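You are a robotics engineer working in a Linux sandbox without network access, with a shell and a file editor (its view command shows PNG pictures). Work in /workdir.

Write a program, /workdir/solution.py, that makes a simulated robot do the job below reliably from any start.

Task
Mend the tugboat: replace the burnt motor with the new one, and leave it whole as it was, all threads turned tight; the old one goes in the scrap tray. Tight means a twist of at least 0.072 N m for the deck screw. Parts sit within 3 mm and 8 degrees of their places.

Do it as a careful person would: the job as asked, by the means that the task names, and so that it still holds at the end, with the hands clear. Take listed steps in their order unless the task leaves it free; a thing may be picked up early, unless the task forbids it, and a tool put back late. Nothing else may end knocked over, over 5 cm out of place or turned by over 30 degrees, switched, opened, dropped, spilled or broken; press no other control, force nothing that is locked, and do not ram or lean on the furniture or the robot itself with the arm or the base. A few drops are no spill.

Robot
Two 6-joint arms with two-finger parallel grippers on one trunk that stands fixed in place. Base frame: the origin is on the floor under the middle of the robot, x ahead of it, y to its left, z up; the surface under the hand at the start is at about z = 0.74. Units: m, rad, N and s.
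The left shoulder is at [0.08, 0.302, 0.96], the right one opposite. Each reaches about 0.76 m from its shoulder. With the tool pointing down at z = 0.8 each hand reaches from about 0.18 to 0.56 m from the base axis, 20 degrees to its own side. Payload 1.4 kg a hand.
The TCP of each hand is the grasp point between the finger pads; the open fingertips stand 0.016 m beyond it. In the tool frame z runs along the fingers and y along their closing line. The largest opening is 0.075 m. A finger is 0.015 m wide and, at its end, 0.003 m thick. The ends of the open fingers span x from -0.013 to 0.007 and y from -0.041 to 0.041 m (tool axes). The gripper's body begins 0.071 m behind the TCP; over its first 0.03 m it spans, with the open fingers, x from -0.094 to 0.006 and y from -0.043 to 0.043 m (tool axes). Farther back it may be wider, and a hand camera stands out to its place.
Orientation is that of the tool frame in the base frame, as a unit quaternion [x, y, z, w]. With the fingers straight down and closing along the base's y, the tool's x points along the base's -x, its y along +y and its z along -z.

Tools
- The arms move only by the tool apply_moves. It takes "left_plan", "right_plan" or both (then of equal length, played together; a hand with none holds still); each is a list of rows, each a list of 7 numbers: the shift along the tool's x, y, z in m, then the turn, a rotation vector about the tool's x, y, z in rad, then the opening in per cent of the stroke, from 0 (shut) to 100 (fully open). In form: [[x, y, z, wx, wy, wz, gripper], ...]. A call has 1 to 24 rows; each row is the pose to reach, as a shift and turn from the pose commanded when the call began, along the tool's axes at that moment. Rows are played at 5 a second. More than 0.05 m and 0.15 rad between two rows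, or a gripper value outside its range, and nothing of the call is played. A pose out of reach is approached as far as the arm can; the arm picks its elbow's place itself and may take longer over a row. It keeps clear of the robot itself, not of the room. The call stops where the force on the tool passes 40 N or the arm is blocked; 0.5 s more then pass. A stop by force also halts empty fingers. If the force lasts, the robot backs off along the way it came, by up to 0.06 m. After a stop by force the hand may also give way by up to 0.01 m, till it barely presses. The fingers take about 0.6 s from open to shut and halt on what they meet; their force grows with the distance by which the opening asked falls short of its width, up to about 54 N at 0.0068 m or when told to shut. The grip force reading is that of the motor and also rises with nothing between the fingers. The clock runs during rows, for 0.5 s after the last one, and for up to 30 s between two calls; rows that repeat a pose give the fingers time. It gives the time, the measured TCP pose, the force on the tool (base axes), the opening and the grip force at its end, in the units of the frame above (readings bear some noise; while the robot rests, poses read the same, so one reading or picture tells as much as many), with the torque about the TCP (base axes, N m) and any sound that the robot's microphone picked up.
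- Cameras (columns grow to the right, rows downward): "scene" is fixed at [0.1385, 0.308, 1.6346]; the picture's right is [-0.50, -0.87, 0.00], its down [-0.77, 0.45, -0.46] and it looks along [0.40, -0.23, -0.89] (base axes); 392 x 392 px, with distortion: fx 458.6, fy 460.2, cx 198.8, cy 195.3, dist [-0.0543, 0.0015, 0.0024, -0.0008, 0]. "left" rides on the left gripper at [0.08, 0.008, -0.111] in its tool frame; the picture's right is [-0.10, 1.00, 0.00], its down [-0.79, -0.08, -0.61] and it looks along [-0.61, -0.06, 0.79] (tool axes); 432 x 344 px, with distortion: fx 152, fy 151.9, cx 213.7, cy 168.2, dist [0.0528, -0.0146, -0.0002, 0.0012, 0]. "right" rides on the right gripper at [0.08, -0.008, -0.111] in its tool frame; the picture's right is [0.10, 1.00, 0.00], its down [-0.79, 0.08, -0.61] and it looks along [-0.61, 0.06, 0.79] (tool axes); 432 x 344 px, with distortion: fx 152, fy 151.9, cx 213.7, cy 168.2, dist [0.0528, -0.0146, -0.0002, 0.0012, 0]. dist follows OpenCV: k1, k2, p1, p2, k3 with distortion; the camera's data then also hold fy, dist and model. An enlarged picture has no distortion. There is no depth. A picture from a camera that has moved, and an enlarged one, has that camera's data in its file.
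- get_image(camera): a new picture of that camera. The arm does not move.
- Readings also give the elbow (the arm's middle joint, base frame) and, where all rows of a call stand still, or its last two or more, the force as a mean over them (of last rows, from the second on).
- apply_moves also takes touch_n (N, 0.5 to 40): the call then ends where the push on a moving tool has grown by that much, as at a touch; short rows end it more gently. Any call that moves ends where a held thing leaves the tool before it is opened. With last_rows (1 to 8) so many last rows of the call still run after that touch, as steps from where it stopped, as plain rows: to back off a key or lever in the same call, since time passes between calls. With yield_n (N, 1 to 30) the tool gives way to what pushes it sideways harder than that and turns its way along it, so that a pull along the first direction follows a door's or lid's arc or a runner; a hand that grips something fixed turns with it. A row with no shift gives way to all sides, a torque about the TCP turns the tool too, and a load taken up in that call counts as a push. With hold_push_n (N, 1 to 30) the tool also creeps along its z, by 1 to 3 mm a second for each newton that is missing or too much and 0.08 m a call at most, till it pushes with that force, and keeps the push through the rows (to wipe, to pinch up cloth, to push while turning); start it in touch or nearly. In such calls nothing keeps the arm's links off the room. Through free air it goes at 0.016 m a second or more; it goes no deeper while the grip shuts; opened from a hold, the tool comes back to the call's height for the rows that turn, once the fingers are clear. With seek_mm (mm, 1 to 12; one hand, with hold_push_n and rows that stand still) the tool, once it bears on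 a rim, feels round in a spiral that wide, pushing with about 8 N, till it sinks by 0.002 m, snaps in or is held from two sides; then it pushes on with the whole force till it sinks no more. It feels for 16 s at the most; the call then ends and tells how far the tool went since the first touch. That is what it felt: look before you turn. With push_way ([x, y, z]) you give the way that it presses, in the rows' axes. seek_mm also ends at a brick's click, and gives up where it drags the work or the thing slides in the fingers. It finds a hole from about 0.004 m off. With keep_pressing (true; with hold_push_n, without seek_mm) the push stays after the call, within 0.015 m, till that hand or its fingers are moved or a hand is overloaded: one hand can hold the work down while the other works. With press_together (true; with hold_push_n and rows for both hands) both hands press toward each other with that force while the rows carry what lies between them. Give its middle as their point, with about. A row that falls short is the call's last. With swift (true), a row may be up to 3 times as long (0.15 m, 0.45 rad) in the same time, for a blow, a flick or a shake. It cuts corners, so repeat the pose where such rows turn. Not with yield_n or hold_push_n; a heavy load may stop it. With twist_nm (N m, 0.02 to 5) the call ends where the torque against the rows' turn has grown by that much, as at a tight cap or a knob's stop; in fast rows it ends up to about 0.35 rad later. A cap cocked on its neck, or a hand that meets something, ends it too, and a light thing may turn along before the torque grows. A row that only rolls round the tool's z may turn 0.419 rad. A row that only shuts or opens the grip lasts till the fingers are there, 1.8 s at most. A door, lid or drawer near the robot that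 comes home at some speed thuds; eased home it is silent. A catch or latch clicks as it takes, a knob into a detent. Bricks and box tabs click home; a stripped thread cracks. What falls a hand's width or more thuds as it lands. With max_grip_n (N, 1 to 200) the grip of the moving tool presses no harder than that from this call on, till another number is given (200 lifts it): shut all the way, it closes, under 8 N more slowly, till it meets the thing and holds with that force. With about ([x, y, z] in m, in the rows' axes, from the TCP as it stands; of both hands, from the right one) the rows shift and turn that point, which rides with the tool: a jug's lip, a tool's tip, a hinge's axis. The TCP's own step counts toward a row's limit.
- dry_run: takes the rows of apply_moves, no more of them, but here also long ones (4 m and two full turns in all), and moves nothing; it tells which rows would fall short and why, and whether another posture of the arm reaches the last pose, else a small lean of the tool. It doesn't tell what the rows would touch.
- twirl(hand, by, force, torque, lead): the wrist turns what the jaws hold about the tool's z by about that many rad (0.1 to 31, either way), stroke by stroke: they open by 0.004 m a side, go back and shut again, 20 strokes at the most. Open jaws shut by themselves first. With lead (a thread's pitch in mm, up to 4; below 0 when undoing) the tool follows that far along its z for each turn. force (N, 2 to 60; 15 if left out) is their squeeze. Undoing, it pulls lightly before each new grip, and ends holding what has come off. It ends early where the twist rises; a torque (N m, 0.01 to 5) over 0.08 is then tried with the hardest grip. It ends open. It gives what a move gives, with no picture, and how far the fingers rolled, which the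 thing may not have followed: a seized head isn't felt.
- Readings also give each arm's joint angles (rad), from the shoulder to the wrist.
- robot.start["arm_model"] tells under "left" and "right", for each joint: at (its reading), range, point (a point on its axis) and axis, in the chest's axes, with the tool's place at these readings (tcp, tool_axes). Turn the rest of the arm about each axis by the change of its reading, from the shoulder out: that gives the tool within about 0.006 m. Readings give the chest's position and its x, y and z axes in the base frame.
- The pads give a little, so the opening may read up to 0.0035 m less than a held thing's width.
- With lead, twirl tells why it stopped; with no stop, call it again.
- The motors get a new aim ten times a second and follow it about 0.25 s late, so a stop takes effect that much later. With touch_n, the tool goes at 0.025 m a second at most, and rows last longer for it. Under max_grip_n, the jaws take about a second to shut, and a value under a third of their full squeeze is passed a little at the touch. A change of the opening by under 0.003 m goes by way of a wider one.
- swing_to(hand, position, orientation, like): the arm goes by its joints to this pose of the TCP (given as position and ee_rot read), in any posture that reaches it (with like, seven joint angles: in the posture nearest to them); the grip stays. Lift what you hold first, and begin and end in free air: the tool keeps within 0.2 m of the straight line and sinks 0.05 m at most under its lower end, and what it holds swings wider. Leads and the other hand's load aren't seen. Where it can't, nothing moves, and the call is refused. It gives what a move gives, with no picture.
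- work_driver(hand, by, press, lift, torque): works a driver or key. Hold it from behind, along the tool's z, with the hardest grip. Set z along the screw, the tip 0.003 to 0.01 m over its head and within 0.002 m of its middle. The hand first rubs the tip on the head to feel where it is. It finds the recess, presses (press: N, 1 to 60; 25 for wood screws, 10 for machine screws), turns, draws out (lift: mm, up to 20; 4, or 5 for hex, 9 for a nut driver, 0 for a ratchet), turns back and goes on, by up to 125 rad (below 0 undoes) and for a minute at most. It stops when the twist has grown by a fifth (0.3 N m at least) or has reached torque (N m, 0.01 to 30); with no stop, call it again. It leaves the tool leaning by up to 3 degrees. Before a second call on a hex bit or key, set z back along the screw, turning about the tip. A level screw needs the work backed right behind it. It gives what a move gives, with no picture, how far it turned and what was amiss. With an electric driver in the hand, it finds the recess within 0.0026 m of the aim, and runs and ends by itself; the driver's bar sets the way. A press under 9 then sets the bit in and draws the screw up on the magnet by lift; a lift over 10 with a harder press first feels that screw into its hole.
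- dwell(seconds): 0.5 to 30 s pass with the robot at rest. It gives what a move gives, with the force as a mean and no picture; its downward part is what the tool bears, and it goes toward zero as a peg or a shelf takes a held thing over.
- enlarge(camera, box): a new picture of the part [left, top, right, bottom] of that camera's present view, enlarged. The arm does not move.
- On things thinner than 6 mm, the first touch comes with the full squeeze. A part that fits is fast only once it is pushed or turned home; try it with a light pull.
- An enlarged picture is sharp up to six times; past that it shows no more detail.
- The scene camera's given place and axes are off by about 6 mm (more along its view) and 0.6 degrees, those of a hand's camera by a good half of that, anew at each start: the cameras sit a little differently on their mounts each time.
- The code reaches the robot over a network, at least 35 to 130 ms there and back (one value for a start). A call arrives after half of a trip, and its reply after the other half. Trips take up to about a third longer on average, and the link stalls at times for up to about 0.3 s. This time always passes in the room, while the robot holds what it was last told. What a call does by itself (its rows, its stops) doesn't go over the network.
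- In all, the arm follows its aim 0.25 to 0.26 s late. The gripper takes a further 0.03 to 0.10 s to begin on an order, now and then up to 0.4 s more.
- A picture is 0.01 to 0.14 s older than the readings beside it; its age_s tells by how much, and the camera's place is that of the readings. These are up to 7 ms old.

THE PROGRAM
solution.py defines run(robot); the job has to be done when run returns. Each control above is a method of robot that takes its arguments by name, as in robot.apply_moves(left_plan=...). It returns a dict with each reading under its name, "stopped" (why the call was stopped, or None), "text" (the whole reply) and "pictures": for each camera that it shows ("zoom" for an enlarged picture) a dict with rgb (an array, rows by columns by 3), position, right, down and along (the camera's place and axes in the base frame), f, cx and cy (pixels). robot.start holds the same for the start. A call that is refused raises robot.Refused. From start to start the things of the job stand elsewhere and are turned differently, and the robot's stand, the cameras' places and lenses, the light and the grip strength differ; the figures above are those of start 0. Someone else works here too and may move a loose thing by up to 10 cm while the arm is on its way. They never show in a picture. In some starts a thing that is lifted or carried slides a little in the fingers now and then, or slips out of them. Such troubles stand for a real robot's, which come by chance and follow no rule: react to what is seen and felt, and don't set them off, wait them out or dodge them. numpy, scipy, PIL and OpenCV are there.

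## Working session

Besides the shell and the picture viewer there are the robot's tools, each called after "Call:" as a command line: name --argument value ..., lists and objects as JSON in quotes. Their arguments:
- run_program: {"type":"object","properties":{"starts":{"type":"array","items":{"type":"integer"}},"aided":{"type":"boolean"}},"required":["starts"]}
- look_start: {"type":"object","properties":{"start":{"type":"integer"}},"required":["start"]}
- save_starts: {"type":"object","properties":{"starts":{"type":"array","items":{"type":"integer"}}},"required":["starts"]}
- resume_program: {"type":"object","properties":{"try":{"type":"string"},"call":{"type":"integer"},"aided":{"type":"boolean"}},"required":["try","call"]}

Start 0 reads:
clock: 0.0
left_position: [0.3299, 0.3282, 0.965]
left_ee_rot: [0.005, 1.0, 0.003, 0.003]
left_force: [-1.2, -0.2, -0.8]
left_torque: [0.01, -0.03, 0.04]
left_finger_gap: 0.0749
left_finger_force: 0.0
left_joint angles: [-0.086, 0.159, 0.0, 1.712, 1.264, 1.576, -0.096]
left_elbow: [0.1219, 0.305, 1.2209]
right_position: [0.273, -0.0029, 0.9661]
right_ee_rot: [-0.004, 1.0, 0.005, 0.0]
right_force: [-0.2, -0.3, -0.4]
right_torque: [-0.01, -0.02, 0.0]
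right_finger_gap: 0.0749
right_finger_force: 0.1
right_joint angles: [0.855, 0.469, 0.0, 1.299, 1.365, 1.564, 0.846]
right_elbow: [0.1509, -0.195, 1.195]
chest position: [0.0, 0.0001, 0.96]
chest axes: [[1.0, -0.0002, 0.0], [0.0002, 1.0, 0.0], [0.0, 0.0, 1.0]]
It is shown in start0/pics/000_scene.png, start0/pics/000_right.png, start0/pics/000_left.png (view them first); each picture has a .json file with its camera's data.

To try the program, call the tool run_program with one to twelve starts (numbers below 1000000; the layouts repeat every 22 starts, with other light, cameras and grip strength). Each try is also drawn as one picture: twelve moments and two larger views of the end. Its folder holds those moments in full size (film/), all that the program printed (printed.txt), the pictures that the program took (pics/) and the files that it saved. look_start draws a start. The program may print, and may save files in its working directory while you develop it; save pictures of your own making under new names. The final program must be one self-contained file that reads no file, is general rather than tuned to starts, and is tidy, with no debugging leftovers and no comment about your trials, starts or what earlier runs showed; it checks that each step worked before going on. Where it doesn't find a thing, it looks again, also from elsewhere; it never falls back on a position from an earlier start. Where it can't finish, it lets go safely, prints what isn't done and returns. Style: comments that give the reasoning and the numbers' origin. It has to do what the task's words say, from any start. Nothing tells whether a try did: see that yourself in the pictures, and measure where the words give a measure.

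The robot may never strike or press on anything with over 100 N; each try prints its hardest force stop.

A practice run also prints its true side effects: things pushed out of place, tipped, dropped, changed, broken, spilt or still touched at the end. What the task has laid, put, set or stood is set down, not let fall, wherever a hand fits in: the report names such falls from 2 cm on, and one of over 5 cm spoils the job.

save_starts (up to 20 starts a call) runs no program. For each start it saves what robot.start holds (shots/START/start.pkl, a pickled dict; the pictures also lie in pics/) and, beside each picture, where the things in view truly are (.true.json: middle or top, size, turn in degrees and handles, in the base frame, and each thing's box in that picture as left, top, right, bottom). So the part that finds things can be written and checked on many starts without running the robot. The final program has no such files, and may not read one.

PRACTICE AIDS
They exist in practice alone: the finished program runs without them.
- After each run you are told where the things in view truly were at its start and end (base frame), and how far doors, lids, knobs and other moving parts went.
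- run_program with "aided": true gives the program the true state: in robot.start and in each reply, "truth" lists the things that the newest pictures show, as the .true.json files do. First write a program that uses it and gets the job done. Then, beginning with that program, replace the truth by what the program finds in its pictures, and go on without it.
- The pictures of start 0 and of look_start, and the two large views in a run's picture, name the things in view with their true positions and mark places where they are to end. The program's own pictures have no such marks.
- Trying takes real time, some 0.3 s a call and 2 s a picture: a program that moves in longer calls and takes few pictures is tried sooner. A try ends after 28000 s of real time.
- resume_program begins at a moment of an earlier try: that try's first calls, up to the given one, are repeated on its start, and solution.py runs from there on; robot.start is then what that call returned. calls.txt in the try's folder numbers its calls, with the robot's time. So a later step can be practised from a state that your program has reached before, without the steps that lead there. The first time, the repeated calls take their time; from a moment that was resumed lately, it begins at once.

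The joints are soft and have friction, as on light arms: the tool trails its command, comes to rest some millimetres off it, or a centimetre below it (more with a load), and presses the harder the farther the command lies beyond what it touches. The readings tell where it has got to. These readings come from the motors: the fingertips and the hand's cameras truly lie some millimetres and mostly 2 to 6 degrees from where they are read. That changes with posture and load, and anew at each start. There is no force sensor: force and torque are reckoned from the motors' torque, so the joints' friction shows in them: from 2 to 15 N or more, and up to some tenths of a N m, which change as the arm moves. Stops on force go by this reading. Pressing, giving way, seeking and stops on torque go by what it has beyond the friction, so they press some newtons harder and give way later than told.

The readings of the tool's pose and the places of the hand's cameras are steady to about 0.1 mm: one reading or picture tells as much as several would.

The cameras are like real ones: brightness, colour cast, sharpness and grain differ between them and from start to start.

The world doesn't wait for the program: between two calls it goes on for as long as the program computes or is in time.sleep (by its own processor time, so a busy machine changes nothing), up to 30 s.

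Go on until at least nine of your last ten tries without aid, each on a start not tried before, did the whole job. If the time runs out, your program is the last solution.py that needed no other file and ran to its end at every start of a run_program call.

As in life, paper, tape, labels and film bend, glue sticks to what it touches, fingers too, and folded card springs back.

```bash
cd /workdir; ls -laR . | head -50; for f in start0/pics/*.json; do echo $f; cat $f; echo; done; nproc; python3 -c "import sys,cv2,scipy,numpy; print(sys.version, cv2.__version__, scipy.__version__, numpy.__version__)"
```

```text
.:
total 16
drwxr-xr-x  4 agent agent 4096 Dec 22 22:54 .
drwxr-xr-x 22 root  root  4096 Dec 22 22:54 ..
drwxr-xr-x  2 agent agent 4096 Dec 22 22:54 pics
drwxr-xr-x  3 agent agent 4096 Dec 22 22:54 start0

./pics:
total 8
drwxr-xr-x 2 agent agent 4096 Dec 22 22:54 .
drwxr-xr-x 4 agent agent 4096 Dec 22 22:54 ..

./start0:
total 12
drwxr-xr-x 3 agent agent 4096 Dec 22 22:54 .
drwxr-xr-x 4 agent agent 4096 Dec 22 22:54 ..
drwxr-xr-x 2 agent agent 4096 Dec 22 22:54 pics

./start0/pics:
total 704
drwxr-xr-x 2 agent agent   4096 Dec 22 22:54 .
drwxr-xr-x 3 agent agent   4096 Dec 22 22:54 ..
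-rw-r--r-- 1 agent agent    278 Jan  1  1970 000_left.json
-rw-r--r-- 1 agent agent 220888 Jan  1  1970 000_left.png
-rw-r--r-- 1 agent agent    277 Jan  1  1970 000_right.json
-rw-r--r-- 1 agent agent 222490 Jan  1  1970 000_right.png
-rw-r--r-- 1 agent agent    275 Jan  1  1970 000_scene.json
-rw-r--r-- 1 agent agent 251179 Jan  1  1970 000_scene.png
start0/pics/000_left.json
{"position": [0.2491, 0.3368, 1.0757], "right": [0.1064, 0.9943, 0.0062], "down": [0.7826, -0.0877, 0.6162], "along": [0.6133, -0.0607, -0.7875], "f": 152.0, "cx": 213.7, "cy": 168.2, "fy": 151.9, "dist": [0.0528, -0.0146, -0.0002, 0.0012, 0], "model": "radial", "age_s": 0.038}
start0/pics/000_right.json
{"position": [0.1914, -0.0124, 1.0762], "right": [-0.1068, 0.9942, 0.011], "down": [0.7864, 0.0778, 0.6127], "along": [0.6083, 0.0742, -0.7902], "f": 152.0, "cx": 213.7, "cy": 168.2, "fy": 151.9, "dist": [0.0528, -0.0146, -0.0002, 0.0012, 0], "model": "radial", "age_s": 0.028}
start0/pics/000_scene.json
{"position": [0.1385, 0.308, 1.6346], "right": [-0.5006, -0.8657, 0.0], "down": [-0.7696, 0.445, -0.4578], "along": [0.3964, -0.2292, -0.889], "f": 458.6, "cx": 198.8, "cy": 195.3, "fy": 460.2, "dist": [-0.0543, 0.0015, 0.0024, -0.0008, 0], "model": "radial", "age_s": 0.027}
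2
3.13.15 (main, Aug  5 2026, 12:25:43) [GCC 15.3.0] 4.12.0 1.16.1 2.3.5
```

View /workdir/start0/pics/000_scene.png

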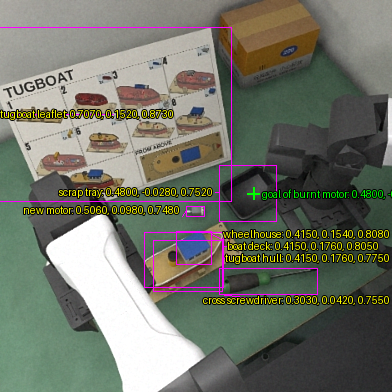

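View /workdir/start0/pics/000_right.png

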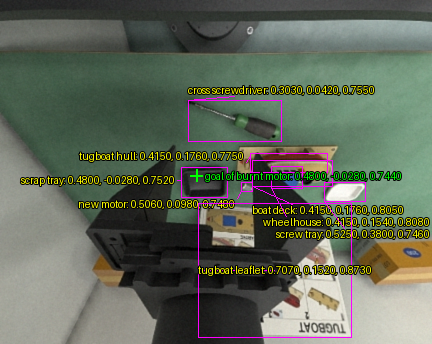

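View /workdir/start0/pics/000_left.png

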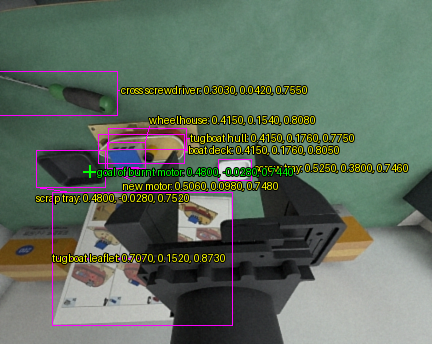

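Call:
save_starts --starts '[0,1,2,3,4,5,6,7,8,9,10,11,12,13,14,15,16,17,18,19]'

```text
shots/0: start.pkl, pics/000_scene.true.json, pics/000_right.true.json, pics/000_left.true.json
shots/1: start.pkl, pics/000_scene.true.json, pics/000_right.true.json, pics/000_left.true.json
shots/2: start.pkl, pics/000_scene.true.json, pics/000_right.true.json, pics/000_left.true.json
shots/3: start.pkl, pics/000_scene.true.json, pics/000_right.true.json, pics/000_left.true.json
shots/4: start.pkl, pics/000_scene.true.json, pics/000_right.true.json, pics/000_left.true.json
shots/5: start.pkl, pics/000_scene.true.json, pics/000_right.true.json, pics/000_left.true.json
shots/6: start.pkl, pics/000_scene.true.json, pics/000_right.true.json, pics/000_left.true.json
shots/7: start.pkl, pics/000_scene.true.json, pics/000_right.true.json, pics/000_left.true.json
shots/8: start.pkl, pics/000_scene.true.json, pics/000_right.true.json, pics/000_left.true.json
shots/9: start.pkl, pics/000_scene.true.json, pics/000_right.true.json, pics/000_left.true.json
shots/10: start.pkl, pics/000_scene.true.json, pics/000_right.true.json, pics/000_left.true.json
shots/11: start.pkl, pics/000_scene.true.json, pics/000_right.true.json, pics/000_left.true.json
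shots/12: start.pkl, pics/000_scene.true.json, pics/000_right.true.json, pics/000_left.true.json
shots/13: start.pkl, pics/000_scene.true.json, pics/000_right.true.json, pics/000_left.true.json
shots/14: start.pkl, pics/000_scene.true.json, pics/000_right.true.json, pics/000_left.true.json
shots/15: start.pkl, pics/000_scene.true.json, pics/000_right.true.json, pics/000_left.true.json
shots/16: start.pkl, pics/000_scene.true.json, pics/000_right.true.json, pics/000_left.true.json
shots/17: start.pkl, pics/000_scene.true.json, pics/000_right.true.json, pics/000_left.true.json
shots/18: start.pkl, pics/000_scene.true.json, pics/000_right.true.json, pics/000_left.true.json
shots/19: start.pkl, pics/000_scene.true.json, pics/000_right.true.json, pics/000_left.true.json
```

Call:
save_starts --starts '[20,21]'

```text
shots/20: start.pkl, pics/000_scene.true.json, pics/000_right.true.json, pics/000_left.true.json
shots/21: start.pkl, pics/000_scene.true.json, pics/000_right.true.json, pics/000_left.true.json
```

```bash
cd /workdir; ls shots/0 shots/0/pics; cat shots/0/pics/000_scene.true.json; echo; cat shots/0/pics/000_right.true.json; echo; python3 -c "
import pickle
d=pickle.load(open('shots/0/start.pkl','rb'))
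for k,v in d.items():
    if k=='pictures':
        for c,p in v.items(): print(c,{a:(b if a!='rgb' else b.shape) for a,b in p.items()})
    else: print(k,':',repr(v))
"
```

```text
shots/0:
pics
start.pkl

shots/0/pics:
000_left.json
000_left.png
000_left.true.json
000_right.json
000_right.png
000_right.true.json
000_scene.json
000_scene.png
000_scene.true.json
{"time_s": 0.0, "things": [{"name": "tugboat hull", "centre": [0.415, 0.176, 0.775], "size": [0.178, 0.06, 0.055], "yaw": -90.0, "tilt": 0, "foot_top_z": [0.748, 0.803], "box": [153, 240, 222, 291]}, {"name": "new motor", "centre": [0.506, 0.098, 0.748], "size": [0.037, 0.02, 0.015], "yaw": 62.0, "tilt": 0, "foot_top_z": [0.74, 0.755], "box": [186, 206, 204, 216]}, {"name": "boat deck", "centre": [0.415, 0.176, 0.805], "size": [0.178, 0.06, 0.042], "yaw": -90.0, "tilt": 0, "foot_top_z": [0.784, 0.826], "box": [144, 232, 223, 287]}, {"name": "wheelhouse", "centre": [0.415, 0.154, 0.808], "size": [0.054, 0.04, 0.033], "yaw": -90.0, "tilt": 0, "foot_top_z": [0.791, 0.824], "box": [176, 231, 211, 264]}, {"name": "scrap tray", "top": [0.48, -0.028, 0.744], "size": [0.096, 0.076], "yaw": -88.0}, {"name": "cross screwdriver", "centre": [0.303, 0.042, 0.755], "size": [0.204, 0.034, 0.031], "yaw": -109.0, "tilt": 0, "foot_top_z": [0.74, 0.771], "handles": [[0.321, 0.095, 0.755]], "box": [219, 268, 317, 294]}, {"name": "screw tray", "centre": [0.525, 0.38, 0.746], "size": [0.09, 0.07, 0.012], "yaw": -90.0, "tilt": 0, "foot_top_z": [0.74, 0.752]}, {"name": "scrap tray", "centre": [0.48, -0.028, 0.752], "size": [0.12, 0.1, 0.025], "yaw": -88.0, "tilt": 0, "foot_top_z": [0.74, 0.765], "box": [219, 165, 276, 221]}, {"name": "tugboat leaflet", "centre": [0.707, 0.152, 0.873], "size": [0.42, 0.193, 0.265], "yaw": -99.0, "tilt":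 0, "foot_top_z": [0.74, 1.005], "box": [-4, 27, 231, 201]}]}
{"time_s": 0.0, "things": [{"name": "tugboat hull", "centre": [0.415, 0.176, 0.775], "size": [0.178, 0.06, 0.055], "yaw": -90.0, "tilt": 0, "foot_top_z": [0.748, 0.803], "box": [250, 153, 327, 172]}, {"name": "new motor", "centre": [0.506, 0.098, 0.748], "size": [0.037, 0.02, 0.015], "yaw": 62.0, "tilt": 0, "foot_top_z": [0.74, 0.755], "box": [241, 182, 252, 191]}, {"name": "boat deck", "centre": [0.415, 0.176, 0.805], "size": [0.178, 0.06, 0.042], "yaw": -90.0, "tilt": 0, "foot_top_z": [0.784, 0.826], "box": [252, 160, 332, 186]}, {"name": "wheelhouse", "centre": [0.415, 0.154, 0.808], "size": [0.054, 0.04, 0.033], "yaw": -90.0, "tilt": 0, "foot_top_z": [0.791, 0.824], "box": [271, 166, 302, 188]}, {"name": "scrap tray", "top": [0.48, -0.028, 0.744], "size": [0.096, 0.076], "yaw": -88.0}, {"name": "cross screwdriver", "centre": [0.303, 0.042, 0.755], "size": [0.204, 0.034, 0.031], "yaw": -109.0, "tilt": 0, "foot_top_z": [0.74, 0.771], "handles": [[0.321, 0.095, 0.755]], "box": [188, 100, 281, 141]}, {"name": "screw tray", "centre": [0.525, 0.38, 0.746], "size": [0.09, 0.07, 0.012], "yaw": -90.0, "tilt": 0, "foot_top_z": [0.74, 0.752], "box": [324, 182, 365, 201]}, {"name": "scrap tray", "centre": [0.48, -0.028, 0.752], "size": [0.12, 0.1, 0.025], "yaw": -88.0, "tilt": 0, "foot_top_z": [0.74, 0.765], "box": [181, 167, 227, 197]}, {"name": "tugboat leaflet", "centre": [0.707, 0.152, 0.873], "size": [0.42, 0.193, 0.265], "yaw": -99.0, "tilt": 0, "foot_top_z": [0.74, 1.005], "box": [198, 203, 351, 337]}]}
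stopped : None
text : 'clock: 0.0\nleft_position: [0.3299, 0.3282, 0.965]\nleft_ee_rot: [0.005, 1.0, 0.003, 0.003]\nleft_force: [-1.2, -0.2, -0.8]\nleft_torque: [0.01, -0.03, 0.04]\nleft_finger_gap: 0.0749\nleft_finger_force: 0.0\nleft_joint angles: [-0.086, 0.159, 0.0, 1.712, 1.264, 1.576, -0.096]\nleft_elbow: [0.1219, 0.305, 1.2209]\nright_position: [0.273, -0.0029, 0.9661]\nright_ee_rot: [-0.004, 1.0, 0.005, 0.0]\nright_force: [-0.2, -0.3, -0.4]\nright_torque: [-0.01, -0.02, 0.0]\nright_finger_gap: 0.0749\nright_finger_force: 0.1\nright_joint angles: [0.855, 0.469, 0.0, 1.299, 1.365, 1.564, 0.846]\nright_elbow: [0.1509, -0.195, 1.195]\nchest position: [0.0, 0.0001, 0.96]\nchest axes: [[1.0, -0.0002, 0.0], [0.0002, 1.0, 0.0], [0.0, 0.0, 1.0]]'
clock : 0.0
left_position : [0.3299, 0.3282, 0.965]
left_ee_rot : [0.005, 1.0, 0.003, 0.003]
left_force : [-1.2, -0.2, -0.8]
left_torque : [0.01, -0.03, 0.04]
left_finger_gap : 0.0749
left_finger_force : 0.0
left_joint angles : [-0.086, 0.159, 0.0, 1.712, 1.264, 1.576, -0.096]
left_elbow : [0.1219, 0.305, 1.2209]
right_position : [0.273, -0.0029, 0.9661]
right_ee_rot : [-0.004, 1.0, 0.005, 0.0]
right_force : [-0.2, -0.3, -0.4]
right_torque : [-0.01, -0.02, 0.0]
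right_finger_gap : 0.0749
right_finger_force : 0.1
right_joint angles : [0.855, 0.469, 0.0, 1.299, 1.365, 1.564, 0.846]
right_elbow : [0.1509, -0.195, 1.195]
chest position : [0.0, 0.0001, 0.96]
chest axes : [[1.0, -0.0002, 0.0], [0.0002, 1.0, 0.0], [0.0, 0.0, 1.0]]
scene {'position': array([0.1385, 0.308 , 1.6346]), 'right': array([-0.5006, -0.8657,  0.    ]), 'down': array([-0.7696,  0.445 , -0.4578]), 'along': array([ 0.3964, -0.2292, -0.889 ]), 'f': 458.6, 'cx': 198.8, 'cy': 195.3, 'fy': 460.2, 'dist': array([-0.0543,  0.0015,  0.0024, -0.0008,  0.    ]), 'model': 'radial', 'age_s': 0.027, 'rgb': (392, 392, 3)}
right {'position': array([ 0.1914, -0.0124,  1.0762]), 'right': array([-0.1068,  0.9942,  0.011 ]), 'down': array([0.7864, 0.0778, 0.6127]), 'along': array([ 0.6083,  0.0742, -0.7902]), 'f': 152.0, 'cx': 213.7, 'cy': 168.2, 'fy': 151.9, 'dist': array([ 0.0528, -0.0146, -0.0002,  0.0012,  0.    ]), 'model': 'radial', 'age_s': 0.028, 'rgb': (344, 432, 3)}
left {'position': array([0.2491, 0.3368, 1.0757]), 'right': array([0.1064, 0.9943, 0.0062]), 'down': array([ 0.7826, -0.0877,  0.6162]), 'along': array([ 0.6133, -0.0607, -0.7875]), 'f': 152.0, 'cx': 213.7, 'cy': 168.2, 'fy': 151.9, 'dist': array([ 0.0528, -0.0146, -0.0002,  0.0012,  0.    ]), 'model': 'radial', 'age_s': 0.038, 'rgb': (344, 432, 3)}
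arm_model : {'left': {'at': [-0.0857, 0.15917, 0.0, 1.71182, 1.26432, 1.57551, -0.09529], 'range': [[-2.58309, 3.01942], [-1.53589, 2.05949], [0.0, 0.0], [0.03491, 3.05433], [-1.53589, 1.53589], [0.03491, 3.10669], [-2.05949, 2.05949]], 'point': [[0.06, 0.3, -0.0409], [0.0799, 0.3017, 0.0], [0.0799, 0.3017, 0.0], [0.1216, 0.3053, 0.2607], [0.3725, 0.3268, 0.2455], [0.4123, 0.3303, 0.1718], [0.3731, 0.3271, 0.1362]], 'axis': [[0.0, 0.0, -1.0], [-0.0856, 0.9963, 0.0], [0.0, 0.0, 0.0], [-0.0856, 0.9963, 0.0], [-0.0856, 0.9963, 0.0], [0.9963, 0.0856, 0.0061], [-0.0057, -0.0052, 1.0]], 'slides': [False, False, False, False, False, False, False], 'tcp': [0.3299, 0.3282, 0.005], 'tool_axes': [[-0.9999, 0.0095, -0.0057], [0.0095, 0.9999, 0.0053], [0.0057, 0.0052, -1.0]]}, 'right': {'at': [0.85539, 0.46949, 0.0, 1.29887, 1.36572, 1.56364, 0.84648], 'range': [[-2.58309, 3.01942], [-1.53589, 2.05949], [0.0, 0.0], [0.03491, 3.05433], [-1.53589, 1.53589], [0.03491, 3.10669], [-2.05949, 2.05949]], 'point': [[0.06, -0.3, -0.0409], [0.0731, -0.2849, 0.0], [0.0731, -0.2849, 0.0], [0.1514, -0.1947, 0.2354], [0.3167, -0.0045, 0.2462], [0.343, 0.0257, 0.1725], [0.3171, -0.0037, 0.1369]], 'axis': [[0.0, 0.0, 1.0], [-0.7549, 0.6559, 0.0], [0.0, 0.0, 0.0], [-0.7549, 0.6559, 0.0], [-0.7549, 0.6559, 0.0], [-0.6559, -0.7548, -0.0075], [-0.0005, 0.0104, -0.9999]], 'slides': [False, False, False, False, False, False, False], 'tcp': [0.273, -0.0027, 0.0059], 'tool_axes': [[-1.0, -0.0089, 0.0005], [-0.0089, 0.9999, 0.0104], [-0.0005, 0.0104, -0.9999]]}}
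```

```bash
cd /workdir; mkdir -p dev; python3 -c "
from PIL import Image
for n,(a,b) in enumerate([(0,12),(12,22)]):
    W=Image.new('RGB',(392*4,392*3))
    for i in range(a,b):
        W.paste(Image.open(f'shots/{i}/pics/000_scene.png'),(392*((i-a)%4),392*((i-a)//4)))
    W.save(f'dev/m{n}.png')
"
```

```text
(no output)
```

View /workdir/dev/m0.png

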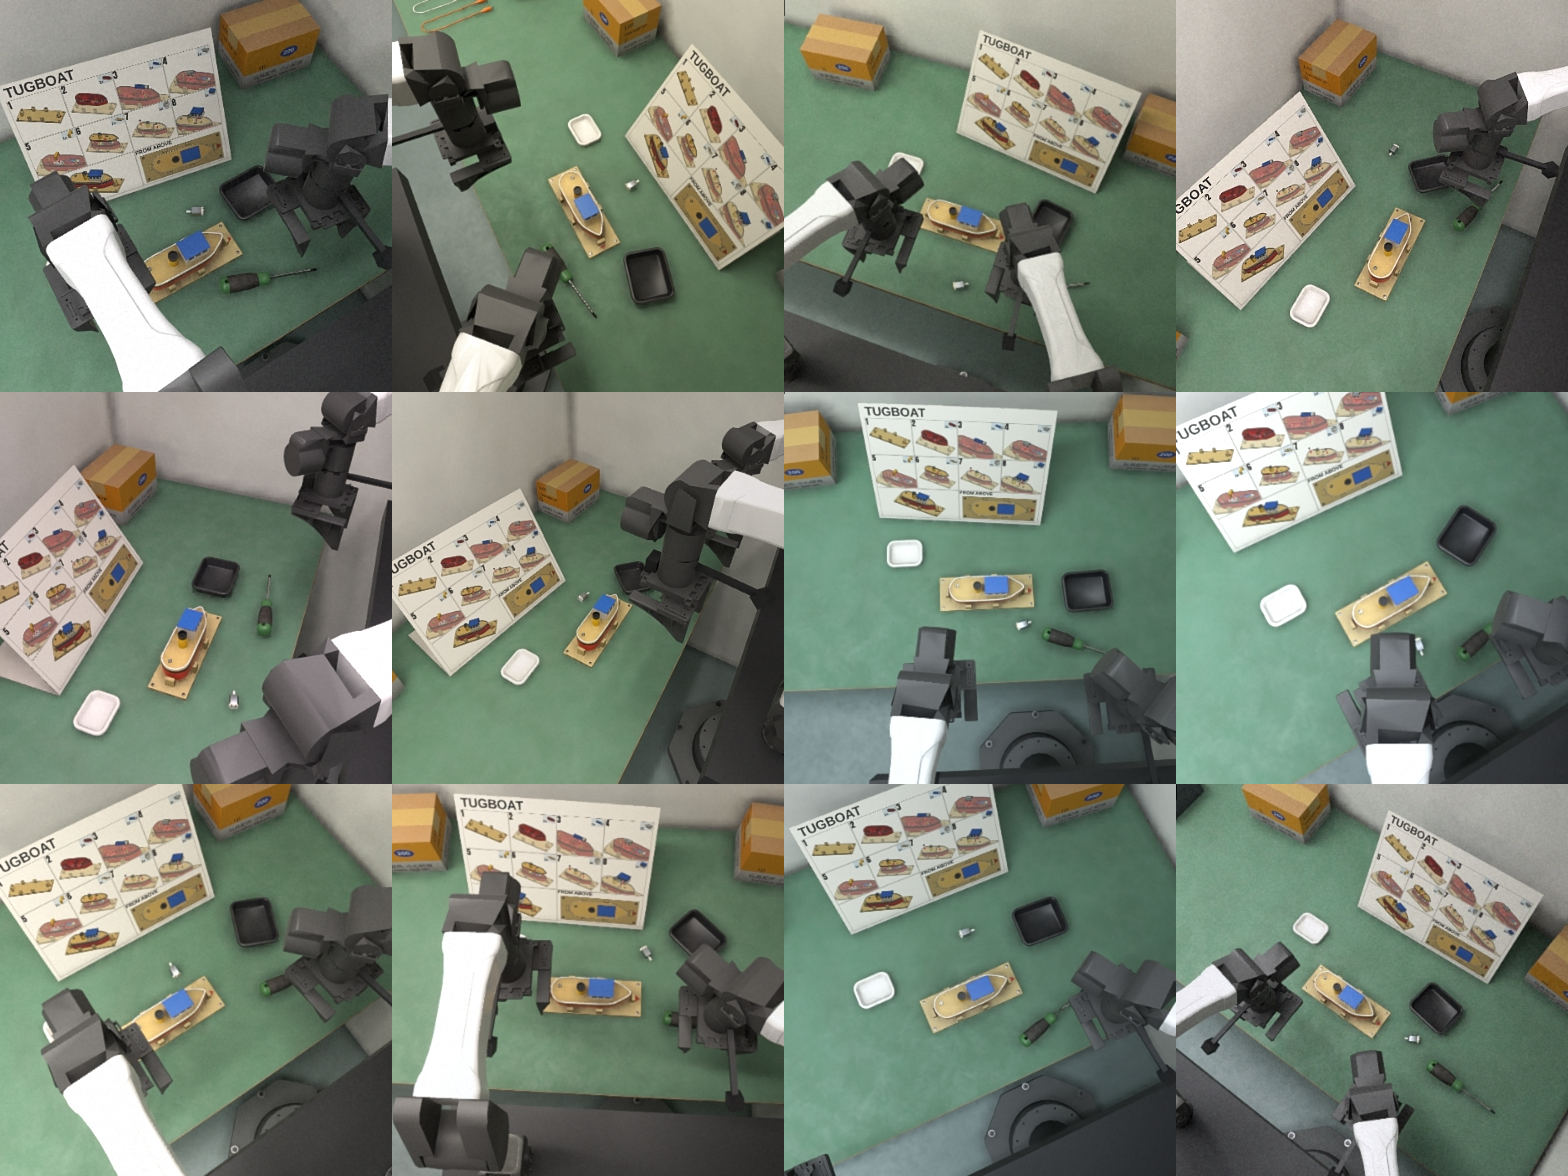

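View /workdir/dev/m1.png

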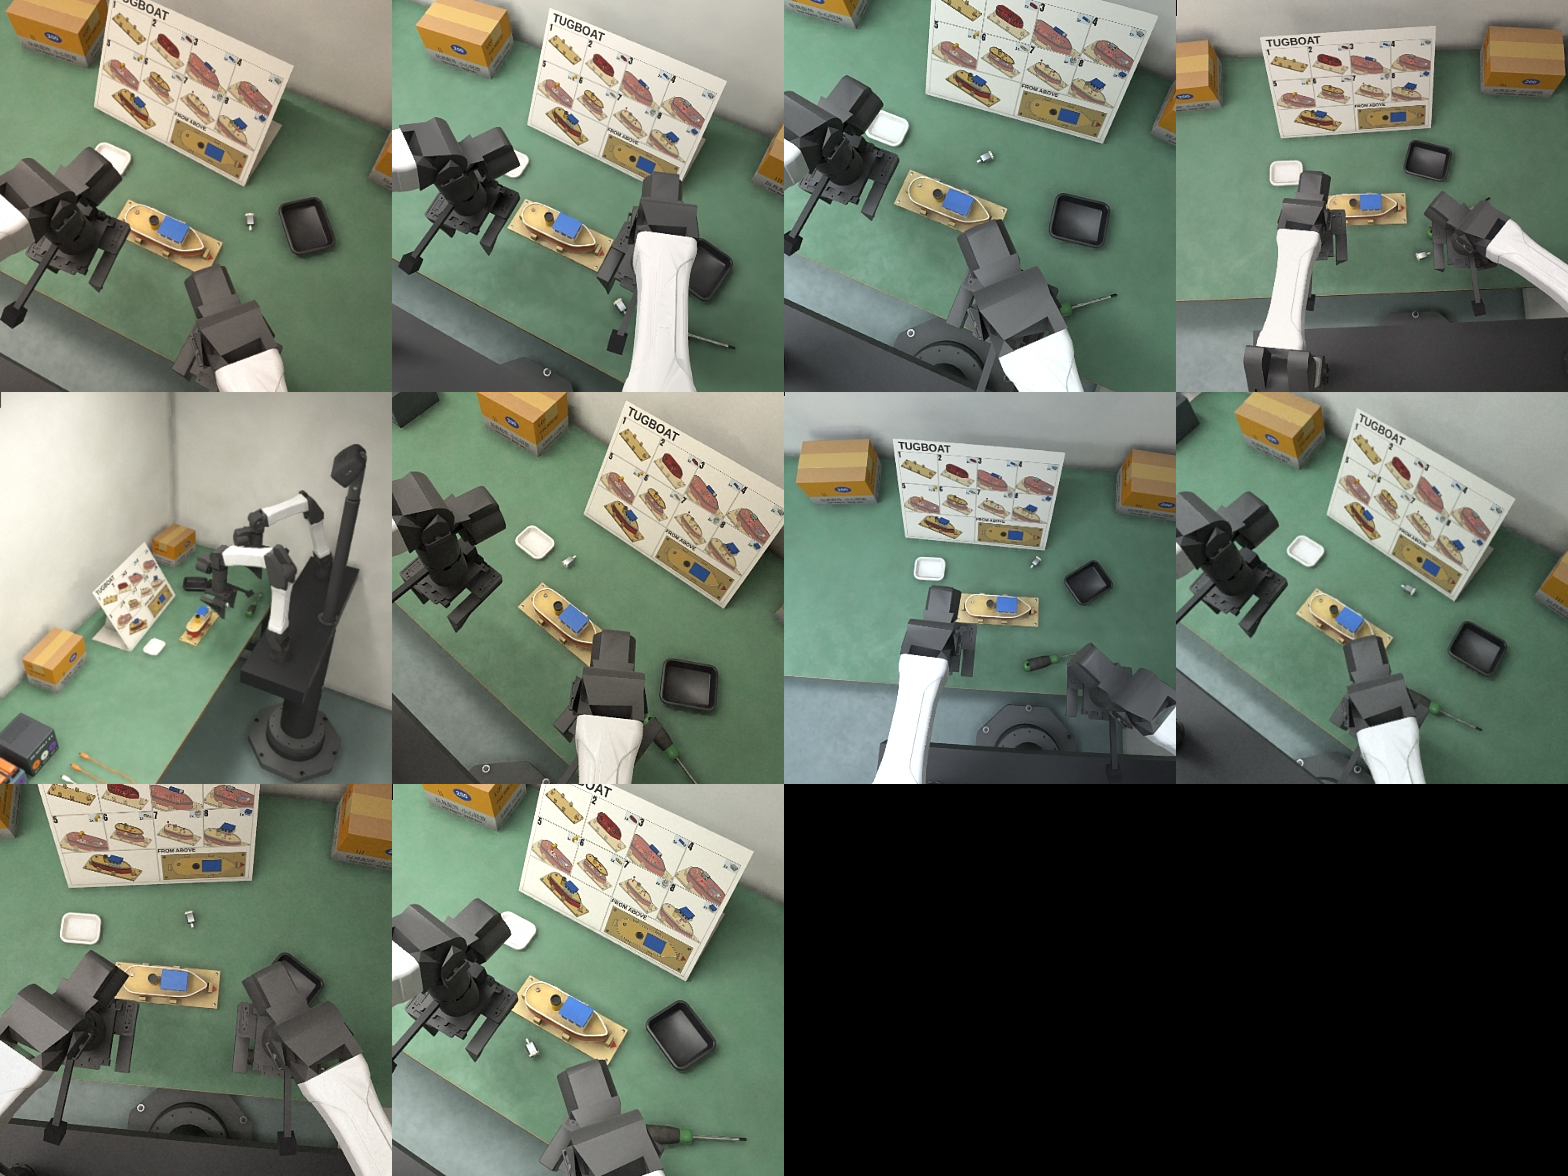

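```bash
cd /workdir; python3 -c "
import json,pickle
for i in range(22):
    T={}
    for c in ['scene','left','right']:
        for t in json.load(open(f'shots/{i}/pics/000_{c}.true.json'))['things']:
            if 'centre' in t: T[t['name']]=t
    d=pickle.load(open(f'shots/{i}/start.pkl','rb'))
    print(i,'L',d['left_position'][:2],'R',d['right_position'][:2],'cam',d['pictures']['scene']['position'])
    print('   ',' | '.join(f\"{n.split()[-1] if 'tray' not in n else n[:5]} {t['centre'][0]:.3f},{t['centre'][1]:.3f},{t['centre'][2]:.3f} {t['yaw']:.0f}\" for n,t in sorted(T.items()) if n not in ('boat deck',)))
"
```

```text
0 L [0.3299, 0.3282] R [0.273, -0.0029] cam [0.1385 0.308  1.6346]
    screwdriver 0.303,0.042,0.755 -109 | motor 0.506,0.098,0.748 62 | scrap 0.480,-0.028,0.752 -88 | screw 0.525,0.380,0.746 -90 | hull 0.415,0.176,0.775 -90 | leaflet 0.707,0.152,0.873 -99 | wheelhouse 0.415,0.154,0.808 -90
1 L [0.3056, 0.2526] R [0.2675, -0.0543] cam [ 0.3773 -0.1252  1.6268]
    screwdriver 0.408,0.034,0.755 -80 | motor 0.660,0.178,0.748 5 | scrap 0.574,-0.040,0.752 73 | screw 0.625,0.380,0.746 -90 | hull 0.515,0.176,0.775 -90 | wheelhouse 0.515,0.154,0.808 -90
2 L [0.297, 0.1519] R [0.3136, -0.1188] cam [ 0.0877 -0.1336  1.9365]
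    screwdriver 0.428,-0.180,0.755 -64 | motor 0.366,0.026,0.748 -60 | scrap 0.581,-0.134,0.752 -10 | screw 0.625,0.280,0.746 -90 | hull 0.515,0.076,0.775 -90 | wheelhouse 0.515,0.054,0.808 -90
3 L [0.2609, 0.4588] R [0.316, -0.1078] cam [0.3164 0.3973 1.7305]
    screwdriver 0.315,-0.195,0.755 -107 | motor 0.589,-0.247,0.748 83 | scrap 0.457,-0.220,0.752 42 | hull 0.465,0.026,0.775 -90 | wheelhouse 0.465,0.004,0.808 -90
4 L [0.2262, 0.4954] R [0.262, -0.0821] cam [0.2645 0.7122 1.5714]
    screwdriver 0.387,-0.067,0.755 -80 | motor 0.383,0.210,0.748 -75 | scrap 0.526,-0.102,0.752 -87 | hull 0.515,0.126,0.775 -90 | wheelhouse 0.515,0.104,0.808 -90
5 L [0.288, 0.2733] R [0.273, -0.0062] cam [0.2488 0.6879 1.5145]
    screwdriver 0.393,-0.067,0.755 -94 | motor 0.609,0.101,0.748 -106 | scrap 0.515,-0.032,0.752 136 | hull 0.515,0.176,0.775 -90 | wheelhouse 0.515,0.154,0.808 -90
6 L [0.2923, 0.2663] R [0.2708, -0.0494] cam [0.3456 0.1904 1.7338]
    screwdriver 0.423,-0.049,0.755 -110 | motor 0.481,0.088,0.748 -73 | scrap 0.555,-0.072,0.752 -87 | hull 0.565,0.176,0.775 -90 | wheelhouse 0.565,0.154,0.808 -90
7 L [0.3015, 0.1444] R [0.2612, -0.0806] cam [0.3772 0.1518 1.7137]
    screwdriver 0.363,-0.138,0.755 -79 | motor 0.405,0.022,0.748 171 | scrap 0.562,-0.193,0.752 -64 | screw 0.625,0.230,0.746 -90 | hull 0.515,0.026,0.775 -90 | wheelhouse 0.515,0.004,0.808 -90
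8 L [0.3181, 0.3104] R [0.2673, -0.0549] cam [0.2376 0.251  1.6656]
    screwdriver 0.387,-0.123,0.755 -100 | motor 0.557,0.111,0.748 -5 | scrap 0.551,-0.109,0.752 157 | screw 0.575,0.380,0.746 -90 | hull 0.465,0.176,0.775 -90 | wheelhouse 0.465,0.154,0.808 -90
9 L [0.3143, 0.2954] R [0.2702, -0.0373] cam [0.1487 0.1664 1.7368]
    screwdriver 0.362,-0.091,0.755 -96 | motor 0.527,0.048,0.748 -148 | scrap 0.573,-0.073,0.752 -135 | screw 0.525,0.380,0.746 -90 | hull 0.415,0.176,0.775 -90 | leaflet 0.694,0.265,0.873 -92 | wheelhouse 0.415,0.154,0.808 -90
10 L [0.2437, 0.4782] R [0.3105, -0.1276] cam [0.3638 0.1217 1.7865]
    screwdriver 0.395,-0.084,0.755 -74 | motor 0.666,0.021,0.748 -95 | scrap 0.615,-0.151,0.752 87 | hull 0.515,0.076,0.775 -90 | wheelhouse 0.515,0.054,0.808 -90
11 L [0.3133, 0.2444] R [0.2676, -0.0606] cam [ 0.2591 -0.1006  1.9968]
    screwdriver 0.500,-0.194,0.755 -91 | motor 0.531,-0.024,0.748 120 | scrap 0.633,-0.030,0.752 81 | screw 0.625,0.380,0.746 -90 | hull 0.515,0.176,0.775 -90 | wheelhouse 0.515,0.154,0.808 -90
12 L [0.3279, 0.2221] R [0.2704, -0.0382] cam [ 0.2445 -0.035   1.7248]
    screwdriver 0.417,-0.063,0.755 -117 | motor 0.625,0.027,0.748 -153 | scrap 0.666,-0.087,0.752 -141 | screw 0.625,0.380,0.746 -90 | hull 0.515,0.176,0.775 -90 | wheelhouse 0.515,0.154,0.808 -90
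13 L [0.3144, 0.1123] R [0.3466, -0.1888] cam [ 0.1699 -0.2161  1.6906]
    screwdriver 0.387,-0.314,0.755 -79 | motor 0.376,-0.170,0.748 -120 | scrap 0.528,-0.292,0.752 168 | screw 0.575,0.230,0.746 -90 | hull 0.465,0.026,0.775 -90 | wheelhouse 0.465,0.004,0.808 -90
14 L [0.3624, 0.247] R [0.2711, -0.0427] cam [ 0.2971 -0.0237  1.6803]
    screwdriver 0.365,-0.185,0.755 -53 | motor 0.593,0.099,0.748 140 | scrap 0.539,-0.140,0.752 -81 | screw 0.575,0.330,0.746 -90 | hull 0.465,0.126,0.775 -90 | wheelhouse 0.465,0.104,0.808 -90
15 L [0.2939, 0.2676] R [0.2725, -0.0327] cam [0.145  0.1566 2.0123]
    screwdriver 0.435,-0.078,0.755 -60 | motor 0.338,0.023,0.748 -75 | scrap 0.591,-0.005,0.752 -107 | screw 0.575,0.380,0.746 -90 | hull 0.465,0.176,0.775 -90 | wheelhouse 0.465,0.154,0.808 -90
16 L [0.2991, 0.2612] R [0.2704, -0.0458] cam [-0.2829  1.6309  2.1747]
    screwdriver 0.310,-0.082,0.755 -85 | motor 0.434,-0.011,0.748 18 | scrap 0.625,-0.084,0.752 24 | screw 0.575,0.380,0.746 -90 | hull 0.465,0.176,0.775 -90 | wheelhouse 0.465,0.154,0.808 -90
17 L [0.3261, 0.2236] R [0.3209, -0.0976] cam [ 0.2763 -0.1347  1.6825]
    screwdriver 0.443,-0.229,0.755 -103 | motor 0.642,0.230,0.748 -7 | scrap 0.578,-0.164,0.752 -60 | screw 0.625,0.330,0.746 -90 | hull 0.515,0.126,0.775 -90 | wheelhouse 0.515,0.104,0.808 -90
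18 L [0.3337, 0.2876] R [0.2716, -0.0254] cam [0.3162 0.2017 1.7301]
    screwdriver 0.392,0.003,0.755 -72 | motor 0.661,0.073,0.748 143 | scrap 0.607,-0.080,0.752 -55 | screw 0.625,0.380,0.746 -90 | hull 0.515,0.176,0.775 -90 | wheelhouse 0.515,0.154,0.808 -90
19 L [0.2966, 0.264] R [0.2718, -0.0411] cam [ 0.2311 -0.0701  1.7027]
    screwdriver 0.421,-0.117,0.755 -80 | motor 0.633,0.099,0.748 91 | scrap 0.591,-0.119,0.752 -88 | screw 0.575,0.380,0.746 -90 | hull 0.465,0.176,0.775 -90 | wheelhouse 0.465,0.154,0.808 -90
20 L [0.299, 0.1483] R [0.3107, -0.1215] cam [ 0.3222 -0.0069  1.7199]
    screwdriver 0.322,-0.192,0.755 -94 | motor 0.617,0.036,0.748 -162 | scrap 0.490,-0.195,0.752 -124 | screw 0.575,0.280,0.746 -90 | hull 0.465,0.076,0.775 -90 | wheelhouse 0.465,0.054,0.808 -90
21 L [0.3379, 0.2549] R [0.272, -0.0189] cam [ 0.2559 -0.015   1.6727]
    screwdriver 0.438,-0.137,0.755 -62 | motor 0.430,0.206,0.748 59 | scrap 0.596,-0.033,0.752 -116 | screw 0.625,0.380,0.746 -90 | hull 0.515,0.176,0.775 -90 | wheelhouse 0.515,0.154,0.808 -90
```

```bash
cd /workdir; cat > solution.py <<'EOF'
import numpy as np
def run(robot):
    print(robot.start.get('truth'))
    # start 6: leaflet x 78..275, y 10..135 ; boat 155..250,178..222
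    for box in ([70,5,280,140],[75,20,140,85],[125,20,190,85],[165,20,230,85],[210,20,275,85],[85,60,150,125],[125,55,190,120],[165,55,230,120],[205,55,270,120],[100,80,165,145],[175,80,265,145],[150,150,255,255],[150,170,215,235],[195,170,260,235],[205,200,270,265],[250,210,350,310]):
        r=robot.enlarge(camera='scene',box=box)
        print({k:(v if k!='rgb' else v.shape) for k,v in r['pictures']['zoom'].items()})
    print(r['text'])
    print(r.keys())
EOF
```

```text
(no output)
```

Call:
run_program --starts '[6]' --aided true

```text
start 6: the program ran to its end; ended at 2 s after 16 calls; force stops 0; side effects: none; picture: runs/003_start6/film.png
truly, at the start (base frame, m): tugboat hull middle [0.565, 0.176, 0.775], turned -90.0 degrees; new motor middle [0.481, 0.088, 0.748], turned -73.0 degrees; boat deck middle [0.565, 0.176, 0.805], turned -90.0 degrees; wheelhouse middle [0.565, 0.154, 0.808], turned -90.0 degrees; scrap tray top [0.555, -0.072, 0.744], turned -87.0 degrees; cross screwdriver middle [0.423, -0.049, 0.755], turned -110.0 degrees; scrap tray middle [0.555, -0.072, 0.752], turned -87.0 degrees
truly, at the end (base frame, m): tugboat hull middle [0.565, 0.176, 0.775], turned -90.0 degrees; new motor middle [0.481, 0.088, 0.748], turned -73.0 degrees; boat deck middle [0.565, 0.176, 0.805], turned -90.0 degrees; wheelhouse middle [0.565, 0.154, 0.808], turned -90.0 degrees; scrap tray top [0.555, -0.072, 0.744], turned -87.0 degrees; cross screwdriver middle [0.423, -0.049, 0.755], turned -110.0 degrees; scrap tray middle [0.555, -0.072, 0.752], turned -87.0 degrees
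8.5, 'age_s': 0.092, 'rgb': (392, 392, 3)}
{'position': array([0.3456, 0.1904, 1.7338]), 'right': array([-0.0494, -0.9988,  0.    ]), 'down': array([-0.9737,  0.0482, -0.2226]), 'along': array([ 0.2223, -0.011 , -0.9749]), 'f': 2436.5, 'cx': 203.6, 'cy': 839.6, 'age_s': 0.069, 'rgb': (392, 392, 3)}
{'position': array([0.3456, 0.1904, 1.7338]), 'right': array([-0.0494, -0.9988,  0.    ]), 'down': array([-0.9737,  0.0482, -0.2226]), 'along': array([ 0.2223, -0.011 , -0.9749]), 'f': 2427.3, 'cx': -35.8, 'cy': 838.0, 'age_s': 0.112, 'rgb': (392, 392, 3)}
{'position': array([0.3456, 0.1904, 1.7338]), 'right': array([-0.0494, -0.9988,  0.    ]), 'down': array([-0.9737,  0.0482, -0.2226]), 'along': array([ 0.2223, -0.011 , -0.9749]), 'f': 2439.6, 'cx': 593.4, 'cy': 691.1, 'age_s': 0.089, 'rgb': (392, 392, 3)}
{'position': array([0.3456, 0.1904, 1.7338]), 'right': array([-0.0494, -0.9988,  0.    ]), 'down': array([-0.9737,  0.0482, -0.2226]), 'along': array([ 0.2223, -0.011 , -0.9749]), 'f': 1770.6, 'cx': 103.4, 'cy': 555.0, 'age_s': 0.086, 'rgb': (392, 392, 3)}
{'position': array([0.3456, 0.1904, 1.7338]), 'right': array([-0.0494, -0.9988,  0.    ]), 'down': array([-0.9737,  0.0482, -0.2226]), 'along': array([ 0.2223, -0.011 , -0.9749]), 'f': 1525.5, 'cx': 182.0, 'cy': 169.4, 'age_s': 0.073, 'rgb': (392, 392, 3)}
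{'position': array([0.3456, 0.1904, 1.7338]), 'right': array([-0.0494, -0.9988,  0.    ]), 'down': array([-0.9737,  0.0482, -0.2226]), 'along': array([ 0.2223, -0.011 , -0.9749]), 'f': 2464.7, 'cx': 294.1, 'cy': 152.8, 'age_s': 0.07, 'rgb': (392, 392, 3)}
{'position': array([0.3456, 0.1904, 1.7338]), 'right': array([-0.0494, -0.9988,  0.    ]), 'down': array([-0.9737,  0.0482, -0.2226]), 'along': array([ 0.2223, -0.011 , -0.9749]), 'f': 2464.7, 'cx': 22.6, 'cy': 152.8, 'age_s': 0.113, 'rgb': (392, 392, 3)}
{'position': array([0.3456, 0.1904, 1.7338]), 'right': array([-0.0494, -0.9988,  0.    ]), 'down': array([-0.9737,  0.0482, -0.2226]), 'along': array([ 0.2223, -0.011 , -0.9749]), 'f': 2461.5, 'cx': -37.4, 'cy': -27.2, 'age_s': 0.1, 'rgb': (392, 392, 3)}
{'position': array([0.3456, 0.1904, 1.7338]), 'right': array([-0.0494, -0.9988,  0.    ]), 'down': array([-0.9737,  0.0482, -0.2226]), 'along': array([ 0.2223, -0.011 , -0.9749]), 'f': 1578.2, 'cx': -197.5, 'cy': -54.6, 'age_s': 0.077, 'rgb': (392, 392, 3)}
3.85 times; it has an f, cx and cy of its own
dict_keys(['stopped', 'text', '3.85 times; it has an f, cx and cy of its own', 'truth', 'pictures'])
```

```bash
cd /workdir; ls -R runs/003_start6 | head -70; cat runs/003_start6/calls.txt | head; cat > dev/mont.py <<'EOF'
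import sys
from PIL import Image, ImageDraw
def mont(files,out,cols=4,scale=1.0):
    ims=[Image.open(f).convert('RGB') for f in files]
    ims=[i.resize((int(i.width*scale),int(i.height*scale)),Image.LANCZOS) if scale!=1 else i for i in ims]
    w=max(i.width for i in ims);h=max(i.height for i in ims)
    rows=(len(ims)+cols-1)//cols
    W=Image.new('RGB',(w*cols,h*rows))
    for k,i in enumerate(ims):
        W.paste(i,(w*(k%cols),h*(k//cols)))
        ImageDraw.Draw(W).text((w*(k%cols)+3,h*(k//cols)+3),'/'.join(files[k].split('/')[-3::2]),fill=(255,0,255))
    W.save(out)
if __name__=='__main__':
    mont(sys.argv[4:],sys.argv[1],int(sys.argv[2]),float(sys.argv[3]))
EOF
python3 dev/mont.py dev/a.png 4 1 runs/003_start6/pics/*zoom.png
```

```text
runs/003_start6:
calls.txt
film
film.png
pics
printed.txt
solution.py

runs/003_start6/film:
00_0s.png
01_0s.png
02_0s.png
03_0s.png
04_0s.png
05_0s.png
06_2s.png
07_2s.png
08_2s.png
09_2s.png
10_2s.png
11_2s.png

runs/003_start6/pics:
000_left.json
000_left.png
000_right.json
000_right.png
000_scene.json
000_scene.png
001_zoom.json
001_zoom.png
002_zoom.json
002_zoom.png
003_zoom.json
003_zoom.png
004_zoom.json
004_zoom.png
005_zoom.json
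005_zoom.png
006_zoom.json
006_zoom.png
007_zoom.json
007_zoom.png
008_zoom.json
008_zoom.png
009_zoom.json
009_zoom.png
010_zoom.json
010_zoom.png
011_zoom.json
011_zoom.png
012_zoom.json
012_zoom.png
013_zoom.json
013_zoom.png
014_zoom.json
014_zoom.png
015_zoom.json
015_zoom.png
016_zoom.json
016_zoom.png
1 0.1 s enlarge
2 0.2 s enlarge
3 0.3 s enlarge
4 0.5 s enlarge
5 0.6 s enlarge
6 0.7 s enlarge
7 0.8 s enlarge
8 0.9 s enlarge
9 1.1 s enlarge
10 1.2 s enlarge
```

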